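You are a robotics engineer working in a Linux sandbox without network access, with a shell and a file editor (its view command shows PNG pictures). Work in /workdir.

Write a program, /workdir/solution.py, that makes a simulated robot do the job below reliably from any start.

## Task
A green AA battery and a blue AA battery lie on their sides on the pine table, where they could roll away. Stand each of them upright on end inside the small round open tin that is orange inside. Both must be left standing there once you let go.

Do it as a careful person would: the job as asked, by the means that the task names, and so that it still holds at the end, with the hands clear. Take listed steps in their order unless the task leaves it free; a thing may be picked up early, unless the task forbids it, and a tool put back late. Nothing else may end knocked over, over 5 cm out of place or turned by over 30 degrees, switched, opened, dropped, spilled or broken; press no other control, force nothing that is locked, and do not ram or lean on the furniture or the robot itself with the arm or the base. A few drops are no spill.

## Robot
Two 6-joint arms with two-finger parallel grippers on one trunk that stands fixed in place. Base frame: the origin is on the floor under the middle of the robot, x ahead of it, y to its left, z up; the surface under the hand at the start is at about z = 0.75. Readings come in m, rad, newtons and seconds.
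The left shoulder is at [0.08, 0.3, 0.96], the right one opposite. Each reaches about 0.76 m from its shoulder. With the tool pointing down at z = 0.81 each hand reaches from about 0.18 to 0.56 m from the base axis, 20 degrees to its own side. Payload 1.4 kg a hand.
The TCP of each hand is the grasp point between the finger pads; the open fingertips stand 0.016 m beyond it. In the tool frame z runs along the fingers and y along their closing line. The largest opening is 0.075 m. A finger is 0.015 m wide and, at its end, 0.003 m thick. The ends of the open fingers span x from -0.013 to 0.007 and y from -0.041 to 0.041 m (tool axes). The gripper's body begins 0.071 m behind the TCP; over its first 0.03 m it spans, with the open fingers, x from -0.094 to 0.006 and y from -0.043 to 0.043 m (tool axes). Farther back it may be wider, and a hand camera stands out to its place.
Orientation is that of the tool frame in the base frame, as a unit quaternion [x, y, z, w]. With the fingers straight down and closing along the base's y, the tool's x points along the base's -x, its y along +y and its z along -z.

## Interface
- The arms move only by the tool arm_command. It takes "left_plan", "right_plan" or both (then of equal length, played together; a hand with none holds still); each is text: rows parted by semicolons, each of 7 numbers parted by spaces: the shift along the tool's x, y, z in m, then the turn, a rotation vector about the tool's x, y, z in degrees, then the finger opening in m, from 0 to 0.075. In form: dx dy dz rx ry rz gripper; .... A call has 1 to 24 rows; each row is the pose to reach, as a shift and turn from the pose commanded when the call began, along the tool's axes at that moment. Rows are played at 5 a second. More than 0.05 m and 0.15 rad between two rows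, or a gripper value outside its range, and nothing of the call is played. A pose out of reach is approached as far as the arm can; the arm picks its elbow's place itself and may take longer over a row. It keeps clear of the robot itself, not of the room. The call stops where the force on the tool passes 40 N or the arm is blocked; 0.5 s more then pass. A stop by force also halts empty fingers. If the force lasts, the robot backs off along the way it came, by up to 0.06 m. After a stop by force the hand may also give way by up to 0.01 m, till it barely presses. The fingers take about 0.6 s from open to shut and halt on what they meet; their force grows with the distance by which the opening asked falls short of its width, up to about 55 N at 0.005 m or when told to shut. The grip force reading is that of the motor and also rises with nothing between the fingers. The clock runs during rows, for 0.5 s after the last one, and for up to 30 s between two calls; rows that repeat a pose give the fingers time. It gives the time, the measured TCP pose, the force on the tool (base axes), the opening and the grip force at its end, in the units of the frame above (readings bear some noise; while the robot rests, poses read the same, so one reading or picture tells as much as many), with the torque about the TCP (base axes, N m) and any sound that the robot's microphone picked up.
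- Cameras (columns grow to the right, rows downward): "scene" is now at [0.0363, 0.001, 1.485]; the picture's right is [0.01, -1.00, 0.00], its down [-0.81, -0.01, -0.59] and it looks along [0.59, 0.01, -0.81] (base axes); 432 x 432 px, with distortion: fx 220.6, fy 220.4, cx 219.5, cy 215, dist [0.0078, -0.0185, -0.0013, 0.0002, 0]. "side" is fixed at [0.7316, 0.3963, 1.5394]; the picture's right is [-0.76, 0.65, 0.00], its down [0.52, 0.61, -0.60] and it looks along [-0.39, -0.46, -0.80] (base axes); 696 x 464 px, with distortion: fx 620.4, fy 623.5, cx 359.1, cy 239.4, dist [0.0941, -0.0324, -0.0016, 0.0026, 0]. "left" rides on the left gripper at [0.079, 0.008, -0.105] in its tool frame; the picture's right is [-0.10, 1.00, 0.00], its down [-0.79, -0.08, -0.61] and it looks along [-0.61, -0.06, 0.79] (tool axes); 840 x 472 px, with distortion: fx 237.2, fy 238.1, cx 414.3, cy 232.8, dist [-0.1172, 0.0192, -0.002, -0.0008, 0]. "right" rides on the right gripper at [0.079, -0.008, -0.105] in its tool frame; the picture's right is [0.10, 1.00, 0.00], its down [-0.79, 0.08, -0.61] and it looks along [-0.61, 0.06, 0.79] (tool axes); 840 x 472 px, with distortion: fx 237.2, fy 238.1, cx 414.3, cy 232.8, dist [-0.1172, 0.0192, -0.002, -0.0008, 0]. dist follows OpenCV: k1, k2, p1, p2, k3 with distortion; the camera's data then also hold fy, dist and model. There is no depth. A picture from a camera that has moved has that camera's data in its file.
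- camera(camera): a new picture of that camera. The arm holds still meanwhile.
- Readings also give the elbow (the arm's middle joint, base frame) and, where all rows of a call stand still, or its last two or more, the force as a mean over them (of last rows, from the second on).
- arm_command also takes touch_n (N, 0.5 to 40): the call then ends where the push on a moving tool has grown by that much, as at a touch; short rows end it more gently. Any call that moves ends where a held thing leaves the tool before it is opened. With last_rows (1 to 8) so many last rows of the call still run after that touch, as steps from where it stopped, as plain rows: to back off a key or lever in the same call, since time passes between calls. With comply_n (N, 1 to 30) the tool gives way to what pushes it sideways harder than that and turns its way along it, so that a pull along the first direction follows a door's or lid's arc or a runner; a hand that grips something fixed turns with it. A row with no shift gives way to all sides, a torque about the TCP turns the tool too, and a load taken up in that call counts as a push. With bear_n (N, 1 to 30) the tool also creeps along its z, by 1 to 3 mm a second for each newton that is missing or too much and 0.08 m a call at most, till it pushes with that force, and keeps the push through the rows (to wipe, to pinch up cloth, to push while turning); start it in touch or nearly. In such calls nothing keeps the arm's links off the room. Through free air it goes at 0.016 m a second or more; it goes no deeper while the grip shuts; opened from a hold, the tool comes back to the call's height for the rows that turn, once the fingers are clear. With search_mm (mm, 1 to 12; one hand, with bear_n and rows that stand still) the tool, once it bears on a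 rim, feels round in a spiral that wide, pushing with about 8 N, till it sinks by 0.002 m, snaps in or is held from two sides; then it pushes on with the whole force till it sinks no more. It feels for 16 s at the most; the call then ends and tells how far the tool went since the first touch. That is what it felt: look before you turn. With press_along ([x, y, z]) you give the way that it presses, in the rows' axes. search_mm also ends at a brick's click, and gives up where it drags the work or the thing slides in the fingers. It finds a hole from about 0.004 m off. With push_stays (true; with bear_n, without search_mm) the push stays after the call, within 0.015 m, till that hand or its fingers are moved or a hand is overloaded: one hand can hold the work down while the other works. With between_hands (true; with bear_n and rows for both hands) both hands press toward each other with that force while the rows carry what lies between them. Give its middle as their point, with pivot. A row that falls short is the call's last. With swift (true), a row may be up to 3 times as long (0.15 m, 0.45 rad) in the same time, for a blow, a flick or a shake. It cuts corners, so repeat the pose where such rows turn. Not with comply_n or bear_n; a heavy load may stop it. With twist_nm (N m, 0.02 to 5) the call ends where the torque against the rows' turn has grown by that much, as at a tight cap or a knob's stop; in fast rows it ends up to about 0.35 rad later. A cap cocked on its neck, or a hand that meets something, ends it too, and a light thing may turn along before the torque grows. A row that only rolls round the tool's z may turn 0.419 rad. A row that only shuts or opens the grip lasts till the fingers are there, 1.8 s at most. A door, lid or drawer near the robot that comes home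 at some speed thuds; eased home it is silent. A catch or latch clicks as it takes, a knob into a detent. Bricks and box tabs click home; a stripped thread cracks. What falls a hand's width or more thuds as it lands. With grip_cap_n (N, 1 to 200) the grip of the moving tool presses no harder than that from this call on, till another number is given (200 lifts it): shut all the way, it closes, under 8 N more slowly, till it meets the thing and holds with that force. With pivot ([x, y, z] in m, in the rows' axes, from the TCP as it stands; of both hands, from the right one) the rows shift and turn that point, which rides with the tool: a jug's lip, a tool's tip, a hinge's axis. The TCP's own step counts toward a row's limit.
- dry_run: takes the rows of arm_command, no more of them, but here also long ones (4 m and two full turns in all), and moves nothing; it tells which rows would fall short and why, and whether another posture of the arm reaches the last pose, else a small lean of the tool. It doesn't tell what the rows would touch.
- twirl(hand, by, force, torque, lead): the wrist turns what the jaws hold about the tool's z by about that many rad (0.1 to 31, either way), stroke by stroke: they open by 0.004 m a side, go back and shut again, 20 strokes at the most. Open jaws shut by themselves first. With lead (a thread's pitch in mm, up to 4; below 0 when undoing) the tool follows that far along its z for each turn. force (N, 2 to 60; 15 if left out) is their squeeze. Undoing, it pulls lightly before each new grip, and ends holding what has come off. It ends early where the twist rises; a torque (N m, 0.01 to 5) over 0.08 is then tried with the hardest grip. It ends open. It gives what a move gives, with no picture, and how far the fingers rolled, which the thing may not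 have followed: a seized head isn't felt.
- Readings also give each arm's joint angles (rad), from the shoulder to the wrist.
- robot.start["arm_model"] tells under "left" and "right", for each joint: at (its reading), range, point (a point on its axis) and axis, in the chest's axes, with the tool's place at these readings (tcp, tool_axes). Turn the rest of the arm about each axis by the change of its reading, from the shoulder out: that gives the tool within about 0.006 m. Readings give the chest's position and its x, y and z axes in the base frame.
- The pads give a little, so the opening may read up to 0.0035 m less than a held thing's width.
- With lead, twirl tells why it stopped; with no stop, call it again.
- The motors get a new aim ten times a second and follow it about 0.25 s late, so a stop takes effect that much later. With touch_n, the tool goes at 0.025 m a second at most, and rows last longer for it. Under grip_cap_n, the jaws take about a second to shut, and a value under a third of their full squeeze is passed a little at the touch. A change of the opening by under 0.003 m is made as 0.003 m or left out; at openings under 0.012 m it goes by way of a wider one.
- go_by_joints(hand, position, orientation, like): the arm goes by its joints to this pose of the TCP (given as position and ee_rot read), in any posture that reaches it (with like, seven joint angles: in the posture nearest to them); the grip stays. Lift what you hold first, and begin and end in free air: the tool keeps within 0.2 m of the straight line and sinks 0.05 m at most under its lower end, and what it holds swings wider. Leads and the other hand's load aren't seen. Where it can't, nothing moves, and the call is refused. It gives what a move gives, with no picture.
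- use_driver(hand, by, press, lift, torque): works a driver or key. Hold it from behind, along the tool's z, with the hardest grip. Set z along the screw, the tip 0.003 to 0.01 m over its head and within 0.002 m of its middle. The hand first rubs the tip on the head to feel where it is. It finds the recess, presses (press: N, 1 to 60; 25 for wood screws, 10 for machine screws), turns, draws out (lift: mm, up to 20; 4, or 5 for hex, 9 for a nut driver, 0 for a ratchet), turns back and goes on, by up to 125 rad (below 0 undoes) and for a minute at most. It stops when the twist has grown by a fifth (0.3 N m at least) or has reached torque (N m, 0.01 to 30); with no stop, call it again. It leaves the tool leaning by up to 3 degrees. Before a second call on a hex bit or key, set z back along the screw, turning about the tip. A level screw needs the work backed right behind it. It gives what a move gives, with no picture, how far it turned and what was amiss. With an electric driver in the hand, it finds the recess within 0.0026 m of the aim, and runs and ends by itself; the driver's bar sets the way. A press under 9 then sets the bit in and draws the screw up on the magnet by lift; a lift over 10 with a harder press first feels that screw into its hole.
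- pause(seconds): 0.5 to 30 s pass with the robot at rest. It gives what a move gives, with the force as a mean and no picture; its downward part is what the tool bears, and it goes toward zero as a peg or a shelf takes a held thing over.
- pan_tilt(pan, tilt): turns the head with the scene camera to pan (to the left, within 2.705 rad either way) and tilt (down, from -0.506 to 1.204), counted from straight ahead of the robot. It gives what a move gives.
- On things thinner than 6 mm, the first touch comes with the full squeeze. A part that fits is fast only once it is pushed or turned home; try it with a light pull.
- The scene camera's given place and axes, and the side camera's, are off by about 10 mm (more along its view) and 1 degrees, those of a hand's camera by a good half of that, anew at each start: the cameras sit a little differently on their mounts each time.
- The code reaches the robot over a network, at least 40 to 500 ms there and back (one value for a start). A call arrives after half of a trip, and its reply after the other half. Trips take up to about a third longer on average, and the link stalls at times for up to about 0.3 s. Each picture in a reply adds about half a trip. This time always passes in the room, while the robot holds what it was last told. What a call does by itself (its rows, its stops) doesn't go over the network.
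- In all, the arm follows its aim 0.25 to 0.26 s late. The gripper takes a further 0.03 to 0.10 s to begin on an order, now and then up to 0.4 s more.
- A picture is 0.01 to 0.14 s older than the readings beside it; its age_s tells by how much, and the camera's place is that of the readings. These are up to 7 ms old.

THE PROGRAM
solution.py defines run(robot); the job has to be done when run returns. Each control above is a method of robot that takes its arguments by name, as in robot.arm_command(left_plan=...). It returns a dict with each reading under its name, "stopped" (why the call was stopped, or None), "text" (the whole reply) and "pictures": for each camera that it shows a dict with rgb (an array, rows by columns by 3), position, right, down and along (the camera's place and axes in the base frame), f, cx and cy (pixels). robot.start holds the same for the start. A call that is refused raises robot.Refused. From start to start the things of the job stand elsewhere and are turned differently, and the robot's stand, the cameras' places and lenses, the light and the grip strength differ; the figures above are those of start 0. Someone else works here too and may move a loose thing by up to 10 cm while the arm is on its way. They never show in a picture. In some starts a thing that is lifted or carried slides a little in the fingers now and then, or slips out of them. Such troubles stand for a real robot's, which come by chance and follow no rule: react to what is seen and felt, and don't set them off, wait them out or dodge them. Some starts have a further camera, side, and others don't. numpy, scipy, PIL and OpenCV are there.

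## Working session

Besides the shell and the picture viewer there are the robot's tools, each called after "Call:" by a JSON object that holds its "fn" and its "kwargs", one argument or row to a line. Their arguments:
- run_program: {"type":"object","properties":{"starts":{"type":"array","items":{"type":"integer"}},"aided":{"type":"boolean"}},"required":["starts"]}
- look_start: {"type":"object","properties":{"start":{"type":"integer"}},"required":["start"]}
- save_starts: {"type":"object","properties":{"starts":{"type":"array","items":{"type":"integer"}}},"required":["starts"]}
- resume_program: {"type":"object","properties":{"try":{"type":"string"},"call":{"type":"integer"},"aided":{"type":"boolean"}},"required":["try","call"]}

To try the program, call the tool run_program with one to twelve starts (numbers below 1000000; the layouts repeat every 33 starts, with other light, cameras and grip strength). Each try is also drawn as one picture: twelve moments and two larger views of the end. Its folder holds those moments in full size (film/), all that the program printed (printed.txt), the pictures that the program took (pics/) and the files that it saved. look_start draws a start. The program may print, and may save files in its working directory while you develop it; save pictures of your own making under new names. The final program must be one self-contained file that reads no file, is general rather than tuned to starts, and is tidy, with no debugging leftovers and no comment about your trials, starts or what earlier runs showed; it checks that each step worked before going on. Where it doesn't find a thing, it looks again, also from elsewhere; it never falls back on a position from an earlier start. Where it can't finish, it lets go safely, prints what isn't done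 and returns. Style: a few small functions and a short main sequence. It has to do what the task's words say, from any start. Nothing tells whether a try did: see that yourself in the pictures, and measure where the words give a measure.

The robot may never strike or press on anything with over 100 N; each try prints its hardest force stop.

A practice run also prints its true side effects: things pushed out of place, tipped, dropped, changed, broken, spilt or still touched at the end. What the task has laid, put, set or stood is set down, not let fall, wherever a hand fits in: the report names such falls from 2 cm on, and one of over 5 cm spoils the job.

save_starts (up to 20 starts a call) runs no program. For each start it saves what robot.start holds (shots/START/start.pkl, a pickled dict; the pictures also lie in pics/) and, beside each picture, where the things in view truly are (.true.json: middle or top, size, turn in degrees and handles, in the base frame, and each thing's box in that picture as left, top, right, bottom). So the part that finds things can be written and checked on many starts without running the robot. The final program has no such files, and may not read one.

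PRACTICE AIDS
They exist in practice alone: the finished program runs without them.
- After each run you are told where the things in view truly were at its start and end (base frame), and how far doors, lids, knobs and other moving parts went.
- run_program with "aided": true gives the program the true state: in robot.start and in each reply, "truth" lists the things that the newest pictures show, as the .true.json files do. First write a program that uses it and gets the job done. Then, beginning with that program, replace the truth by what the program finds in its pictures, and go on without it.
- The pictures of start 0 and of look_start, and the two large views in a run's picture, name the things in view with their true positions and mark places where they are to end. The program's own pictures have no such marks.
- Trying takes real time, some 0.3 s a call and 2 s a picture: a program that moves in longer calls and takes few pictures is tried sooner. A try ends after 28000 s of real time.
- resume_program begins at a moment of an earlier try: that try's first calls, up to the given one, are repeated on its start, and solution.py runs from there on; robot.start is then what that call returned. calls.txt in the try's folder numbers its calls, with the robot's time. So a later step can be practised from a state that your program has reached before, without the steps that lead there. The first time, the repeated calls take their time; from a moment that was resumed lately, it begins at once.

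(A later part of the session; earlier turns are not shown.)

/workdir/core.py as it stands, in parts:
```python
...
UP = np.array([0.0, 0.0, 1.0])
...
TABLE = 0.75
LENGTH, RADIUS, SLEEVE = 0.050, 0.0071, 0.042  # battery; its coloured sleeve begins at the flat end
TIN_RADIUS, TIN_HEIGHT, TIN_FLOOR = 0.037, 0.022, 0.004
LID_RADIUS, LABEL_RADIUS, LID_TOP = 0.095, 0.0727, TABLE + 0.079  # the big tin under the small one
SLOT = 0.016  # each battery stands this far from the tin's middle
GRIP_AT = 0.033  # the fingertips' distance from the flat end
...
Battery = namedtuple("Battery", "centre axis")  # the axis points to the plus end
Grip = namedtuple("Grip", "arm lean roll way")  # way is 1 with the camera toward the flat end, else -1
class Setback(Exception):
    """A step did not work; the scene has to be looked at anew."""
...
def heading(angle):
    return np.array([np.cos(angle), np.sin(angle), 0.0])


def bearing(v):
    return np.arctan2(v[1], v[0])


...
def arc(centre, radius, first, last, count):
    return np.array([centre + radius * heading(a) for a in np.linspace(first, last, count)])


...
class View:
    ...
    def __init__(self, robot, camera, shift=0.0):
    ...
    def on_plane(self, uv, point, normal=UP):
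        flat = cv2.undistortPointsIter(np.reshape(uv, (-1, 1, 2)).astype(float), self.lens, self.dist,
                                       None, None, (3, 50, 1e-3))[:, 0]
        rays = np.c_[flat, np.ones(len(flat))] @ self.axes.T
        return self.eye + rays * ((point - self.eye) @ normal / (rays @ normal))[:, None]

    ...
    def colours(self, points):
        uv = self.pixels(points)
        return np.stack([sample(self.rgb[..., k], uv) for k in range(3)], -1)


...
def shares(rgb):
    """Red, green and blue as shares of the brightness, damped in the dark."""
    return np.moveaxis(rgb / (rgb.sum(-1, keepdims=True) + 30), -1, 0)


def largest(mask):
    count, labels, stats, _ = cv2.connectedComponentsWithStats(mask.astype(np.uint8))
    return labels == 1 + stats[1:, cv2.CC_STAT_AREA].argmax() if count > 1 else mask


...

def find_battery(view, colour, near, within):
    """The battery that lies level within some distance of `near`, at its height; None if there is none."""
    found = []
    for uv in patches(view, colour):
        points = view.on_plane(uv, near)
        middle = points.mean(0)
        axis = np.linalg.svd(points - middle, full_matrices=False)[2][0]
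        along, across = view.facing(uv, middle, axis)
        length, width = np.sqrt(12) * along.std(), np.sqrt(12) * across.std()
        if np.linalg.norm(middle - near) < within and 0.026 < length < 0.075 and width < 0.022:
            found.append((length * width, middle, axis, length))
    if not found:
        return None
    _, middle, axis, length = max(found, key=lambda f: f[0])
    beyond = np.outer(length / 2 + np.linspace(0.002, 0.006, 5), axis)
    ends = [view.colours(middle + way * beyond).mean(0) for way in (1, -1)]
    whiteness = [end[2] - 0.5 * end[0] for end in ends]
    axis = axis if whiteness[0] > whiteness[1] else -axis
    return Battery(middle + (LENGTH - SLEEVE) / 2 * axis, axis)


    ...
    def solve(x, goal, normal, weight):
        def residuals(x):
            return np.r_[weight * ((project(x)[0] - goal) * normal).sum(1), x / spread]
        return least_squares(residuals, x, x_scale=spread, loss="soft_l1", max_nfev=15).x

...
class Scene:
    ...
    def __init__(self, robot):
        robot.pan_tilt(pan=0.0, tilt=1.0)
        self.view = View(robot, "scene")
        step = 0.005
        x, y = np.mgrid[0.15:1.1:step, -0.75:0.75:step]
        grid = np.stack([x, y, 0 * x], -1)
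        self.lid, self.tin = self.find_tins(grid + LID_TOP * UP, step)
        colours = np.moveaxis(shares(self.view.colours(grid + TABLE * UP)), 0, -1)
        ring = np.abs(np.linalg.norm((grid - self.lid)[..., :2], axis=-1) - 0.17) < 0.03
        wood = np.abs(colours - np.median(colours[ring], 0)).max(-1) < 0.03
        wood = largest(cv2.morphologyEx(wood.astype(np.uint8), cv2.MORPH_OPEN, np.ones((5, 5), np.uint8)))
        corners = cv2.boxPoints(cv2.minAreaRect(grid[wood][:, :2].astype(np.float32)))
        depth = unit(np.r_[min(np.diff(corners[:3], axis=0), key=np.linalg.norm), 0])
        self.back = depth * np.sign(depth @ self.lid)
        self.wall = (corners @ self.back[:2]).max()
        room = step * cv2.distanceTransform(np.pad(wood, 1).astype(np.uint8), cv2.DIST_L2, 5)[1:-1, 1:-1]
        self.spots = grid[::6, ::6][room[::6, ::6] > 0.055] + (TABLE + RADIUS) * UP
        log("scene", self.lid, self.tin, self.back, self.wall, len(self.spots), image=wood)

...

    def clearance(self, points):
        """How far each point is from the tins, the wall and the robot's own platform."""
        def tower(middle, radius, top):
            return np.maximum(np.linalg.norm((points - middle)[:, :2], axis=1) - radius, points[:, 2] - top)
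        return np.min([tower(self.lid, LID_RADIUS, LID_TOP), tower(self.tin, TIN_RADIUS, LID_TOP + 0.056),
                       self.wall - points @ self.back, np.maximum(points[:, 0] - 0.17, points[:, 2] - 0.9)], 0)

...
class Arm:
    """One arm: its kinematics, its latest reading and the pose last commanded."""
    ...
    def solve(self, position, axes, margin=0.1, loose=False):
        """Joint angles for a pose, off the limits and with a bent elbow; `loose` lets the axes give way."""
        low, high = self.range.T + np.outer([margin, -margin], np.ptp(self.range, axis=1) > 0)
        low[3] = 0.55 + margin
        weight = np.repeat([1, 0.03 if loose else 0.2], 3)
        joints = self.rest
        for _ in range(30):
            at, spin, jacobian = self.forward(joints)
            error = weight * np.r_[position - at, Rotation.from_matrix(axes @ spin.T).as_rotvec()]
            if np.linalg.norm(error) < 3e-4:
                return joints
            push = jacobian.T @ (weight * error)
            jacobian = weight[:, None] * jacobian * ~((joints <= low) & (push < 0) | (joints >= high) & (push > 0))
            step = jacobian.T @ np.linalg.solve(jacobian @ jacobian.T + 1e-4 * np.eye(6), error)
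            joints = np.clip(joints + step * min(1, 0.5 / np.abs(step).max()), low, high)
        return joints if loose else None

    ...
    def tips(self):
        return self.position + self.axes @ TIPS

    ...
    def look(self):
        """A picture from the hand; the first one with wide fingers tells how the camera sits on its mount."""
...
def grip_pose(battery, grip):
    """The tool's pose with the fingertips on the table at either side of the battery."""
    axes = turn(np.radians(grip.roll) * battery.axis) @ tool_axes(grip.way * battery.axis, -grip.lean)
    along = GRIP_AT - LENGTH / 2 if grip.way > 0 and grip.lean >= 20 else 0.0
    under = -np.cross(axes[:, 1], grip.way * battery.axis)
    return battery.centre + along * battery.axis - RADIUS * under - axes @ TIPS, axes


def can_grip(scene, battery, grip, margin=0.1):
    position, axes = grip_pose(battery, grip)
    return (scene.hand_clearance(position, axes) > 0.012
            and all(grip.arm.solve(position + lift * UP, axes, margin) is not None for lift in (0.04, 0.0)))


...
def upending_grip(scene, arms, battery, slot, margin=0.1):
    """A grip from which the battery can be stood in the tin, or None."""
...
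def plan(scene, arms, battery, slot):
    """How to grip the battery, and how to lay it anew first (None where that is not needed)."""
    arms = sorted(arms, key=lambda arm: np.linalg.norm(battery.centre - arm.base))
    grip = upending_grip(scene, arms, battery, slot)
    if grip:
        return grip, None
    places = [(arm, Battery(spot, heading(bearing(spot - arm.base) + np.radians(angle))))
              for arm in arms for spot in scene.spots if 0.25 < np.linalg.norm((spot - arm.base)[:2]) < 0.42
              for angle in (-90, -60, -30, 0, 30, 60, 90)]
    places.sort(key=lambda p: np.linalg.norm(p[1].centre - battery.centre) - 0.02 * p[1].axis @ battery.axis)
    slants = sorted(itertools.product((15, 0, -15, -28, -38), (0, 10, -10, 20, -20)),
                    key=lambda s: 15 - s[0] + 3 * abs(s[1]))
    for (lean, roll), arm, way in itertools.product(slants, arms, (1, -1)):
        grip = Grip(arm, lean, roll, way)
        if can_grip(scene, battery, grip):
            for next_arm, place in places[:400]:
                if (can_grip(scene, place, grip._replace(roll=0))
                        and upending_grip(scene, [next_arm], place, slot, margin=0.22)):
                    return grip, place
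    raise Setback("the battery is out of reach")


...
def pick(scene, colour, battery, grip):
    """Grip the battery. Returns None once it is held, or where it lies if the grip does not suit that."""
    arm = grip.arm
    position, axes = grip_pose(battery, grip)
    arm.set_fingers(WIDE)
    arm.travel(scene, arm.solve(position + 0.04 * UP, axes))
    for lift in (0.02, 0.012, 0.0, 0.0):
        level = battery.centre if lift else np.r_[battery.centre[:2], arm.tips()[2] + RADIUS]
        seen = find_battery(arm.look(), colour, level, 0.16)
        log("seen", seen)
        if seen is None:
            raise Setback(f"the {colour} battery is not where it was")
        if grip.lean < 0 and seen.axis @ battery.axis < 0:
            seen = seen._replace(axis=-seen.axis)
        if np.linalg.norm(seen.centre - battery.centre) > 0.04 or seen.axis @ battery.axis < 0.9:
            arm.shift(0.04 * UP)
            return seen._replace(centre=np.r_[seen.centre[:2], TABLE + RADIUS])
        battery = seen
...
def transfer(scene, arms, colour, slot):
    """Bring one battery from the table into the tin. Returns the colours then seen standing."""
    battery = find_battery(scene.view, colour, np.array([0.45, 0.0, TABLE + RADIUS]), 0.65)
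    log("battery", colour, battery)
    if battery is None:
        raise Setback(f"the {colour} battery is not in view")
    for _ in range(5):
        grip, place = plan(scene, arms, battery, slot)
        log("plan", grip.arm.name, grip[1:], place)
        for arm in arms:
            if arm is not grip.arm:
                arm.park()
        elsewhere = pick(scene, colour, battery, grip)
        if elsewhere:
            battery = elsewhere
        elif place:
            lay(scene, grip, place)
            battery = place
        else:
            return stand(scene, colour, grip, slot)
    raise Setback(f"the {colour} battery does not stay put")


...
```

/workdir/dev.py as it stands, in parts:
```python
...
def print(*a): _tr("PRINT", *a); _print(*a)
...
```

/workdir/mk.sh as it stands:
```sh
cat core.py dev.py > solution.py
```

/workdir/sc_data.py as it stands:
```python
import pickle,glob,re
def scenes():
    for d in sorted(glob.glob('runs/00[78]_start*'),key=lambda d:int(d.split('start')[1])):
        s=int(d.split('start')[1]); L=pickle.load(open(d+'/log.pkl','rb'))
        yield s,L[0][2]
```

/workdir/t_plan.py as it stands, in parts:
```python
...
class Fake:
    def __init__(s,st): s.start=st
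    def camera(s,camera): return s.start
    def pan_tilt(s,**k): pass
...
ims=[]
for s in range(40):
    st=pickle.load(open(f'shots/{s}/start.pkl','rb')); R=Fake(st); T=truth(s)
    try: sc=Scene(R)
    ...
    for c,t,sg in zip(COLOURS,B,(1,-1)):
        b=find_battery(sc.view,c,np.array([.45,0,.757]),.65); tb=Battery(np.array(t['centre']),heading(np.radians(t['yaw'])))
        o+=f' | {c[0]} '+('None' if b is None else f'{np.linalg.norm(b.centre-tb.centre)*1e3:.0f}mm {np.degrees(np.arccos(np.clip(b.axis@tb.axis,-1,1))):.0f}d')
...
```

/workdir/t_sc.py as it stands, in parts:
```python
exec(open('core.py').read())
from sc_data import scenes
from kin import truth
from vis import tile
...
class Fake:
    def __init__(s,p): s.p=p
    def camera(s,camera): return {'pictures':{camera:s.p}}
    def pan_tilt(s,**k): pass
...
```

View /workdir/v/a.png

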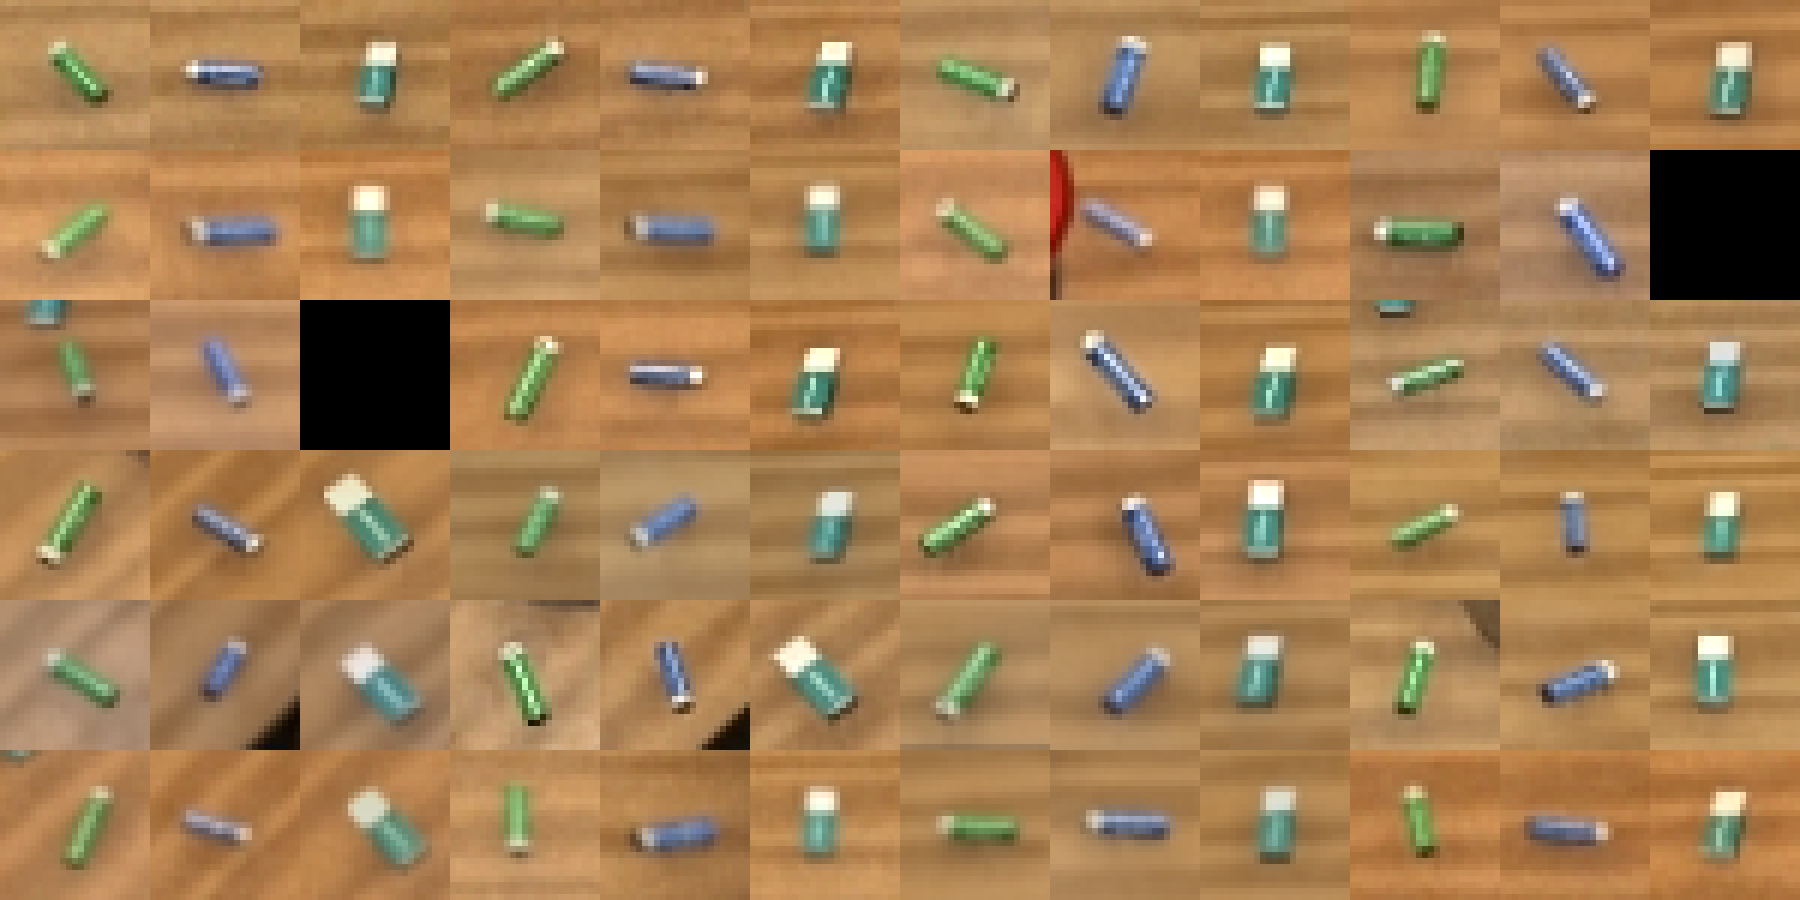

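```bash
cd /workdir && python3 - <<'EOF'
s=open('core.py').read()
old=s[s.index("        colours = np.moveaxis(shares(self.view.colours(grid + TABLE"):s.index("        wood = largest(")]
new='''        self.view.rgb *= PINE / np.median(self.view.colours(arc(self.lid, 0.17, 0, 6.2, 90) - BIG_HEIGHT * UP), 0)
        r, g, b = shares(self.view.colours(grid + TABLE * UP))
        wood = (np.abs(r - g - 0.085) < 0.045) & (np.abs(g - b - 0.095) < 0.045) & (r + g + b > 0.8)
'''
s=s.replace(old,new)
s=s.replace('''LID_RADIUS, LABEL_RADIUS, LID_TOP = 0.095, 0.0727, TABLE + 0.079  # the big tin under the small one
''','''LID_RADIUS, LABEL_RADIUS, BIG_HEIGHT = 0.095, 0.0727, 0.079  # the big tin under the small one
LID_TOP = TABLE + BIG_HEIGHT
PINE = np.array([165, 132, 95])  # the table's colour, to which the head's picture is balanced
''')
old=s[s.index("    beyond = np.outer("):s.index("    return Battery(middle +")]
new='''    beyond = np.outer(np.linspace(0.019, 0.027, 9), axis)
    whiteness = [view.colours(middle + way * beyond).min(1).mean() for way in (1, -1)]
    axis = axis if whiteness[0] > whiteness[1] else -axis
'''
s=s.replace(old,new)
open('core.py','w').write(s)
t=open('t_plan.py').read()
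t=t.replace("def __init__(s,st): s.start=st","def __init__(s,st,p): s.start=st; s.p=p").replace("return s.start","return {'pictures':{camera:s.p}}")
t=t.replace("for s in range(40):","from sc_data import scenes\nfor s,p in scenes():").replace("Fake(st)","Fake(st,p)")
open('t_plan.py','w').write(t)
EOF
python3 t_plan.py 1
```

```text
0 tin err [-9. -6.] off [20.  1.] wall 0 0.29 n287 | g 6mm 1d l(20, 0, 1)  0.0s | b 8mm 1d r(15, 0, -1) mv0.13 0.0s
1 tin err [ -6. -13.] off [16.  0.] wall -1 0.24 n304 | g 17mm 6d l(20, 0, 1)  0.0s | b 12mm 6d r(25, 0, 1)  0.0s
2 tin err [ 5. 12.] off [15.  3.] wall 0 0.25 n370 | g 11mm 2d l(25, 0, 1)  0.0s | b 13mm 1d r(25, 0, 1)  0.0s
3 tin err [-11.   1.] off [15. -1.] wall -0 0.31 n322 | g 6mm 0d l(15, 0, 1) mv0.09 0.1s | b 16mm 3d r(-15, 0, -1) mv0.09 0.1s
4 tin err [17.  3.] off [18.  5.] wall 1 0.28 n345 | g 13mm 6d r(25, 0, 1)  0.0s | b 12mm 5d r(25, 0, 1)  0.0s
5 tin err [5. 1.] off [15.  4.] wall -1 0.26 n375 | g 9mm 2d l(25, 0, 1)  0.0s | b 6mm 3d r(25, 0, 1)  0.0s
6 tin err [10. 11.] off [15.  4.] wall 0 0.26 n389 | g 16mm 2d l(25, 0, 1)  0.0s | b 17mm 4d r(-15, 0, -1) mv0.08 0.1s
7 tin err [10.  6.] off [15. -3.] wall 0 0.26 n380 | g 12mm 0d l(20, 0, 1)  0.0s | b 2mm 0d r(15, 0, 1) mv0.07 0.1s
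8 tin err [ -7. -29.] off [17. -3.] wall 0 0.25 n374 | g 32mm 1d l(-15, 0, -1) mv0.13 0.1s | b 29mm 3d l(25, 0, 1)  0.0s
9 tin err [-4. 11.] off [14.  1.] wall 1 0.24 n282 | g 9mm 4d l(0, 0, 1) mv0.08 0.0s | b 15mm 5d r(-38, 0, -1) mv0.15 0.1s
10 tin err [ 3. -0.] off [17.  4.] wall 0 0.25 n348 | g 4mm 7d l(0, 0, -1) mv0.09 0.1s | b 10mm 0d r(25, 0, 1)  0.0s
11 tin err [ 3. -3.] off [15.  3.] wall 0 0.43 n366 | g 2mm 3d UNREACH 0.3s | b 5mm 2d UNREACH 0.3s
12 tin err [19. -2.] off [14. 17.] wall 44 0.36 n277 | g 20mm 1d l(-15, 0, -1) mv0.10 0.0s | b 708mm 129d r(-38, 0, -1) mv0.50 1.4s
13 tin err [  2. -12.] off [18.  0.] wall -0 0.25 n334 | g 21mm 7d l(0, 0, 1) mv0.08 0.2s | b 4mm 0d r(25, 0, 1)  0.0s
14 tin err [29. -8.] off [16.  3.] wall -0 0.29 n383 | g 30mm 5d l(-15, 0, 1) mv0.08 0.2s | b 32mm 8d r(0, 0, 1) mv0.05 0.1s
17 tin err [ 6. -6.] off [19.  2.] wall 0 0.26 n370 | g 9mm 3d l(-28, 0, 1) mv0.13 0.1s | b 13mm 1d r(-28, 0, 1) mv0.16 0.3s
18 tin err [ 1. -9.] off [ 6. 14.] wall 46 0.36 n324 | g 11mm 3d l(25, 0, 1)  0.0s | b 15mm 1d r(-28, 0, 1) mv0.50 0.3s
20 tin err [-14.  17.] off [10. 13.] wall 44 0.41 n325 | g 25mm 1d l(-28, 0, 1) mv0.11 0.0s | b 25mm 5d r(-28, 0, -1) mv0.37 1.8s
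21 tin err [20. 20.] off [14.  0.] wall 0 0.37 n402 | g 27mm 3d UNREACH 0.4s | b 20mm 1d UNREACH 0.5s
23 tin err [7. 1.] off [13.  1.] wall 0 0.26 n407 | g 8mm 3d r(-15, 0, 1) mv0.11 0.2s | b 5mm 4d r(15, 0, 1) mv0.07 0.1s
24 tin err [-3. 10.] off [10. 14.] wall 46 0.34 n244 | g 3mm 2d l(0, -10, 1) mv0.11 0.9s | b 16mm 6d r(-28, 0, -1) mv0.13 0.2s
25 tin err [4. 4.] off [16.  1.] wall -1 0.26 n359 | g 12mm 0d l(0, 0, -1) mv0.08 0.1s | b 6mm 2d r(25, 0, 1)  0.0s
27 tin err [ -3. -14.] off [15. -1.] wall 0 0.36 n372 | g 14mm 3d l(25, 0, 1)  0.0s | b 14mm 2d r(15, 0, -1) mv0.11 0.0s
31 tin err [-12.  16.] off [19. -1.] wall -0 0.28 n296 | g 22mm 4d l(0, 0, 1) mv0.08 0.1s | b 23mm 1d r(25, 0, 1)  0.0s
```

View /workdir/v/a.png

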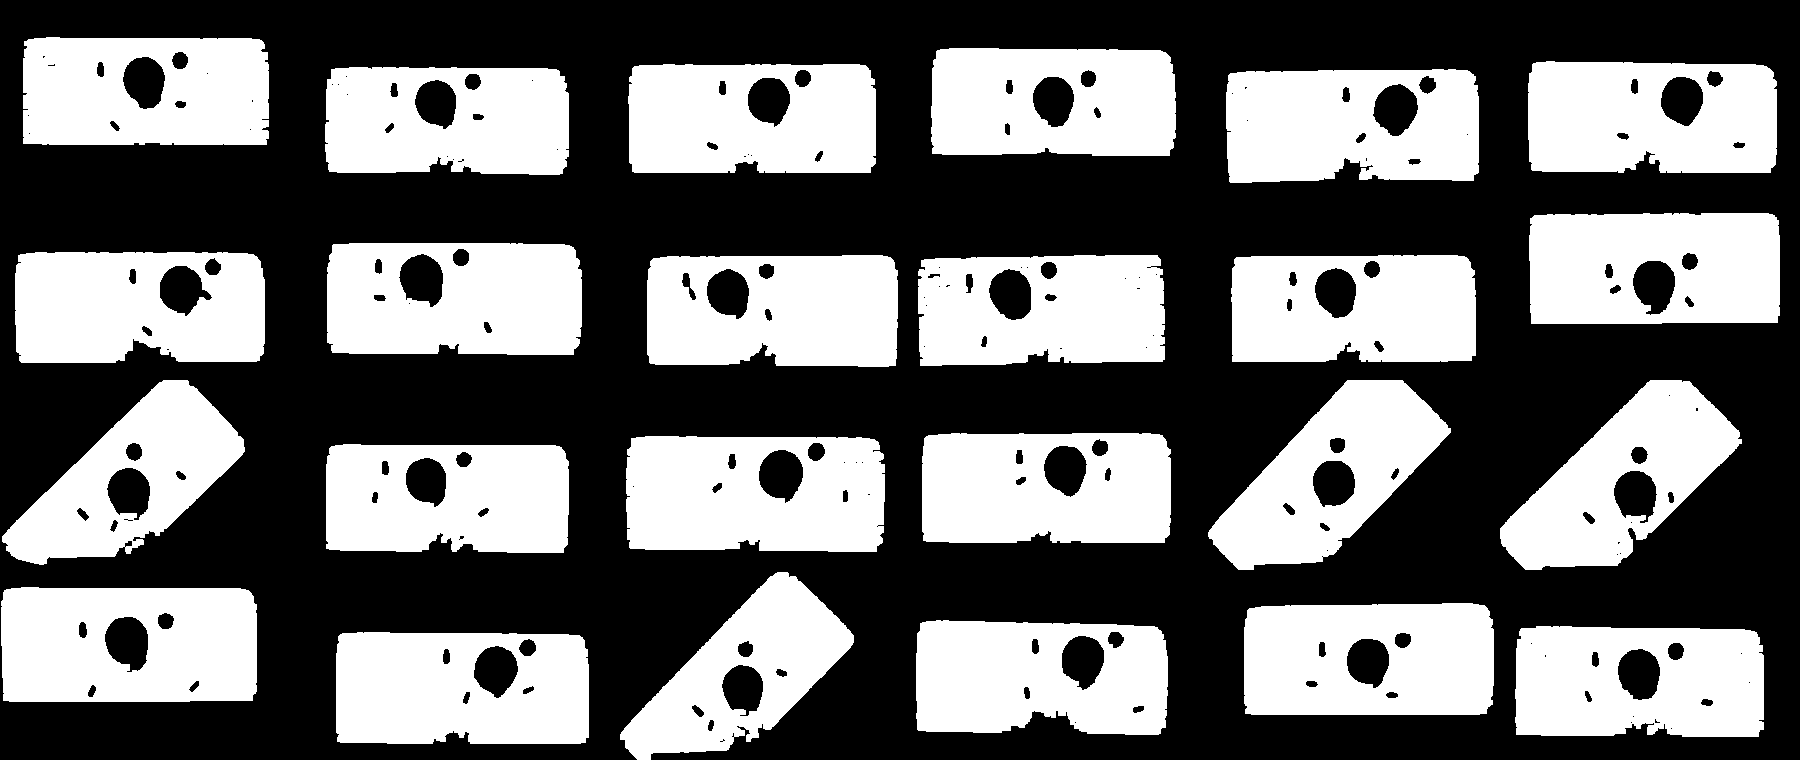

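```bash
cd /workdir && cat > t_reach.py <<'EOF'
import pickle
exec(open('core.py').read())
class Fake:
    def __init__(s,st): s.start=st
A=Arm(Fake(pickle.load(open('shots/0/start.pkl','rb'))),'left')
print(A.range, A.rest, A.base)
for lean,margin in((25,.1),(25,.22),(20,.1),(20,.22),(15,.1),(0,.1),(-15,.1),(-28,.1),(-38,.1)):
    print('lean',lean,'margin',margin)
    for r in (.2,.25,.3,.35,.4,.44,.48,.52,.56,.6,.64):
        o=f'{r:.2f} '
        for a in range(-180,181,10):
            b=Battery(A.base+[r,0,.757],heading(np.radians(a))); p,ax=grip_pose(b,Grip(A,lean,0,1))
            o+='#' if all(A.solve(p+l*UP,ax,margin) is not None for l in(.04,0)) else '.'
        print(o)
EOF
python3 t_reach.py
```

```text
[[-2.58309  3.01942]
 [-1.53589  2.05949]
 [ 0.       0.     ]
 [ 0.03491  3.05433]
 [-1.53589  1.53589]
 [ 0.03491  3.10669]
 [-2.05949  2.05949]] [-0.00524  0.46565  0.       1.62595  1.04598  1.57656 -0.00384] [0.06   0.2999 0.    ]
lean 25 margin 0.1
0.20 .....###########################.....
0.25 .....###########################.....
0.30 .....###########################.....
0.35 .....###########.....###########.....
0.40 ......#######...........#######......
0.44 ......######.............######......
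0.48 ......####.................####......
0.52 ......###...................###......
0.56 ......#.......................#......
0.60 .....................................
0.64 .....................................
lean 25 margin 0.22
0.20 ......#########################......
0.25 .....###########################.....
0.30 ......#########################......
0.35 ......########.........########......
0.40 ......######.............######......
0.44 ......#####...............#####......
0.48 .......###.................###.......
0.52 .......##...................##.......
0.56 .....................................
0.60 .....................................
0.64 .....................................
lean 20 margin 0.1
0.20 .....###########################.....
0.25 .....###########################.....
0.30 .....###########################.....
0.35 ......#########################......
0.40 ......########.........########......
0.44 ......######.............######......
0.48 ......#####...............#####......
0.52 ......###...................###......
0.56 ......#.......................#......
0.60 .....................................
0.64 .....................................
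lean 20 margin 0.22
0.20 ......#########################......
0.25 .....###########################.....
0.30 ......#########################......
0.35 ......##########.....##########......
0.40 ......#######...........#######......
0.44 .......#####.............#####.......
0.48 .......###.................###.......
0.52 .......##...................##.......
0.56 .....................................
0.60 .....................................
0.64 .....................................
lean 15 margin 0.1
0.20 .....###########################.....
0.25 .....###########################.....
0.30 ......#########################......
0.35 ......#########################......
0.40 ......#########################......
0.44 ......########.........########......
0.48 ......#####...............#####......
0.52 ......###...................###......
0.56 ......#.......................#......
0.60 .....................................
0.64 .....................................
lean 0 margin 0.1
0.20 ......#########################......
0.25 ......#########################......
0.30 ......#########################......
0.35 .......#######################.......
0.40 .......#######################.......
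0.44 .......#######################.......
0.48 .......########.......########.......
0.52 .......##...................##.......
0.56 .....................................
0.60 .....................................
0.64 .....................................
lean -15 margin 0.1
0.20 .......#######################.......
0.25 .......#######################.......
0.30 .......#######################.......
0.35 .......#######################.......
0.40 .......#######################.......
0.44 .......#######################.......
0.48 .......#######################.......
0.52 ..........#################..........
0.56 .....................................
0.60 .....................................
0.64 .....................................
lean -28 margin 0.1
0.20 .........########...########.........
0.25 ........#####################........
0.30 ........#####################........
0.35 ........#####################........
0.40 ........#####################........
0.44 ........#####################........
0.48 ........#####################........
0.52 ..........#################..........
0.56 .............###########.............
0.60 .....................................
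0.64 .....................................
lean -38 margin 0.1
0.20 ..........####.........####..........
0.25 .........###################.........
0.30 .........###################.........
0.35 .........###################.........
0.40 .........###################.........
0.44 .........###################.........
0.48 .........###################.........
0.52 ..........#################..........
0.56 ............#############............
0.60 ..............#########..............
0.64 .................###.................<string>:314: RuntimeWarning: divide by zero encountered in scalar divide
```

```bash
cd /workdir && python3 - <<'EOF'
s=open('core.py').read()
s=s.replace("step * min(1, 0.5 / np.abs(step).max())","step / max(1, 2 * np.abs(step).max())")
old=s[s.index("    places = [(arm, Battery(spot"):s.index("    raise Setback(\"the battery is out of reach\")")]
new='''    places = []
    for arm, spot, angle in itertools.product(arms, scene.spots, (-105, -85, -60, -30, 0, 30, 60, 85, 105)):
        if 0.24 < np.linalg.norm((spot - arm.base)[:2]) < 0.32 + 0.002 * abs(angle):
            places.append((arm, Battery(spot, heading(bearing(spot - arm.base) + np.radians(angle)))))
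    places.sort(key=lambda p: np.linalg.norm(p[1].centre - battery.centre) - 0.02 * p[1].axis @ battery.axis)
    slants = sorted(itertools.product((15, 0, -15, -28, -38), (0, 10, -10, 20, -20)),
                    key=lambda s: 15 - s[0] + 3 * abs(s[1]))
    for (lean, roll), arm, way in itertools.product(slants, arms, (1, -1)):
        grip = Grip(arm, lean, roll, way)
        if can_grip(scene, battery, grip):
            for next_arm, place in places[:300]:
                if (can_grip(scene, place, grip._replace(roll=0))
                        and upending_grip(scene, [next_arm], place, slot, margin=0.2)):
                    return grip, place
'''
s=s.replace(old,new)
s=s.replace('''def find_battery(view, colour, near, within):
    """The battery that lies level within some distance of `near`, at its height; None if there is none."""''','''def find_battery(view, colour, height, plausible):
    """The battery that lies level at this height and at a plausible place; None if there is none."""''')
s=s.replace("points = view.on_plane(uv, near)","points = view.on_plane(uv, height * UP)")
s=s.replace("if np.linalg.norm(middle - near) < within and 0.026","if plausible(middle) and 0.026")
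s=s.replace('''        level = battery.centre if lift else np.r_[battery.centre[:2], arm.tips()[2] + RADIUS]
        seen = find_battery(arm.look(), colour, level, 0.16)
''','''        height = battery.centre[2] if lift else arm.tips()[2] + RADIUS
        seen = find_battery(arm.look(), colour, height, lambda at: np.linalg.norm(at - battery.centre) < 0.16)
''')
s=s.replace("find_battery(scene.view, colour, np.array([0.45, 0.0, TABLE + RADIUS]), 0.65)","find_battery(scene.view, colour, TABLE + RADIUS, scene.on_table)")
s=s.replace('''        corners = cv2.boxPoints(cv2.minAreaRect(grid[wood][:, :2].astype(np.float32)))
''','''        self.top = cv2.convexHull(grid[wood][:, :2].astype(np.float32))
        corners = cv2.boxPoints(cv2.minAreaRect(self.top))
''')
s=s.replace('''    def clearance(self, points):
        """How far''','''    def on_table(self, point):
        return cv2.pointPolygonTest(self.top, tuple(point[:2]), False) > 0

    def clearance(self, points):
        """How far''')
open('core.py','w').write(s)
t=open('t_plan.py').read()
t=t.replace("np.array([.45,0,.757]),.65",".757,sc.on_table")
open('t_plan.py','w').write(t)
EOF
python3 t_plan.py 1 | cut -d'|' -f2,3 | paste -d' ' <(python3 -c "
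from sc_data import scenes
for s,p in scenes(): print(s)") - ; sh mk.sh
```

```text
0  g 6mm 1d l(20, 0, 1)  0.0s | b 8mm 1d r(15, 0, -1) mv0.09 0.0s
1  g 17mm 6d l(20, 0, 1)  0.0s | b 12mm 6d r(25, 0, 1)  0.0s
2  g 11mm 2d l(25, 0, 1)  0.0s | b 13mm 1d r(25, 0, 1)  0.0s
3  g 6mm 0d l(15, 0, 1) mv0.09 0.1s | b 16mm 3d r(-15, 0, -1) mv0.06 0.2s
4  g 13mm 6d r(25, 0, 1)  0.0s | b 12mm 5d r(25, 0, 1)  0.0s
5  g 9mm 2d l(25, 0, 1)  0.0s | b 6mm 3d r(25, 0, 1)  0.0s
6  g 16mm 2d l(25, 0, 1)  0.0s | b 17mm 4d r(-15, 0, -1) mv0.08 0.1s
7  g 12mm 0d l(20, 0, 1)  0.0s | b 2mm 0d r(15, 0, 1) mv0.07 0.1s
8  g 32mm 1d l(-15, 0, -1) mv0.05 0.2s | b 29mm 3d l(25, 0, 1)  0.0s
9  g 9mm 4d l(0, 0, 1) mv0.08 0.0s | b 15mm 5d r(-38, 0, -1) mv0.07 0.2s
10  g 4mm 7d l(0, 0, -1) mv0.09 0.1s | b 10mm 0d r(25, 0, 1)  0.0s
11  g 2mm 3d l(-28, 0, -1) mv0.07 0.1s | b 5mm 2d r(-15, 0, -1) mv0.09 0.1s
12  g 20mm 1d l(-15, 0, -1) mv0.08 0.0s | b 15mm 3d r(-28, 0, -1) mv0.06 0.2s
13  g 21mm 7d l(0, 0, 1) mv0.06 0.1s | b 4mm 0d r(25, 0, 1)  0.0s
14  g 30mm 5d l(-15, 0, 1) mv0.05 0.2s | b 32mm 8d r(0, 0, 1) mv0.05 0.1s
17  g 9mm 3d l(-28, 0, 1) mv0.08 0.1s | b 13mm 1d r(-28, 0, 1) mv0.11 0.2s
18  g 11mm 3d l(25, 0, 1)  0.0s | b 15mm 1d r(-28, 0, 1) mv0.50 0.4s
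20  g 25mm 1d l(-28, 0, 1) mv0.11 0.0s | b 25mm 5d r(-28, 0, -1) mv0.34 1.6s
21  g 27mm 3d l(0, 0, -1) mv0.07 0.1s | b 20mm 1d r(15, 0, 1) mv0.06 0.1s
23  g 8mm 3d r(-15, 0, 1) mv0.08 0.1s | b 5mm 4d r(15, 0, 1) mv0.07 0.1s
24  g 3mm 2d l(0, -10, 1) mv0.09 1.2s | b 16mm 6d r(-28, 0, -1) mv0.07 0.2s
25  g 12mm 0d l(0, 0, -1) mv0.07 0.1s | b 6mm 2d r(25, 0, 1)  0.0s
27  g 14mm 3d l(25, 0, 1)  0.0s | b 14mm 2d r(15, 0, -1) mv0.11 0.0s
31  g 22mm 4d l(0, 0, 1) mv0.06 0.1s | b 23mm 1d r(25, 0, 1)  0.0s
```

Call:
{"fn": "run_program", "kwargs": {
  "starts": [0],
  "aided": true
}}

```text
start 0: the program crashed; ended at 101 s after 85 calls; force stops 0; side effects: cell is still touched; picture: runs/009_start0/film.png
truly, at the start (base frame, m): rechargeable aa battery middle [0.468, 0.178, 0.757], turned 43.0 degrees; round pick tin middle [0.624, 0.03, 0.84], turned 0.0 degrees; rechargeable aa battery middle [0.578, -0.149, 0.757], turned 85.0 degrees; lid middle [0.644, 0.03, 0.82], turned 0.0 degrees; eraser middle [0.754, 0.25, 0.756], turned 0.0 degrees; tin of toffees middle [0.644, 0.03, 0.788], turned 0.0 degrees
truly, at the end (base frame, m): rechargeable aa battery middle [0.641, 0.028, 0.858], turned 122.0 degrees; round pick tin middle [0.624, 0.03, 0.84], turned 0.0 degrees; rechargeable aa battery middle [0.506, -0.127, 0.951], turned 112.0 degrees; lid middle [0.644, 0.03, 0.82], turned 0.0 degrees; tin of toffees middle [0.644, 0.03, 0.788], turned 0.0 degrees; pick tin lid middle [0.804, -0.15, 0.753], turned 0.0 degrees
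Traceback (most recent call last):
  File "solution.py", line 666, in run
    try: _run(_Proxy(robot))
         ~~~~^^^^^^^^^^^^^^^
  File "solution.py", line 616, in run
    standing = transfer(scene, arms, colour, scene.tin + (-SLOT if standing else SLOT) * far)
  File "solution.py", line 600, in transfer
    return stand(scene, colour, grip, slot)
  File "solution.py", line 537, in stand
    arm.travel(scene, arm.solve(slot + 0.105 * UP - 0.06 * ahead, axes, loose=True))
    ~~~~~~~~~~^^^^^^^^^^^^^^^^^^^^^^^^^^^^^^^^^^^^^^^^^^^^^^^^^^^^^^^^^^^^^^^^^^^^^^
  File "solution.py", line 397, in travel
    self.go(stop)
    ~~~~~~~^^^^^^
  File "solution.py", line 323, in go
    reply = self.robot.go_by_joints(hand=self.name, position=position.tolist(), like=joints.tolist(),
  File "solution.py", line 647, in call
    _N[0] += 1; r = getattr(s._r, name)(**kw)
                    ~~~~~~~~~~~~~~~~~~~^^^^^^
Refused: it found no way there; nothing moved
```

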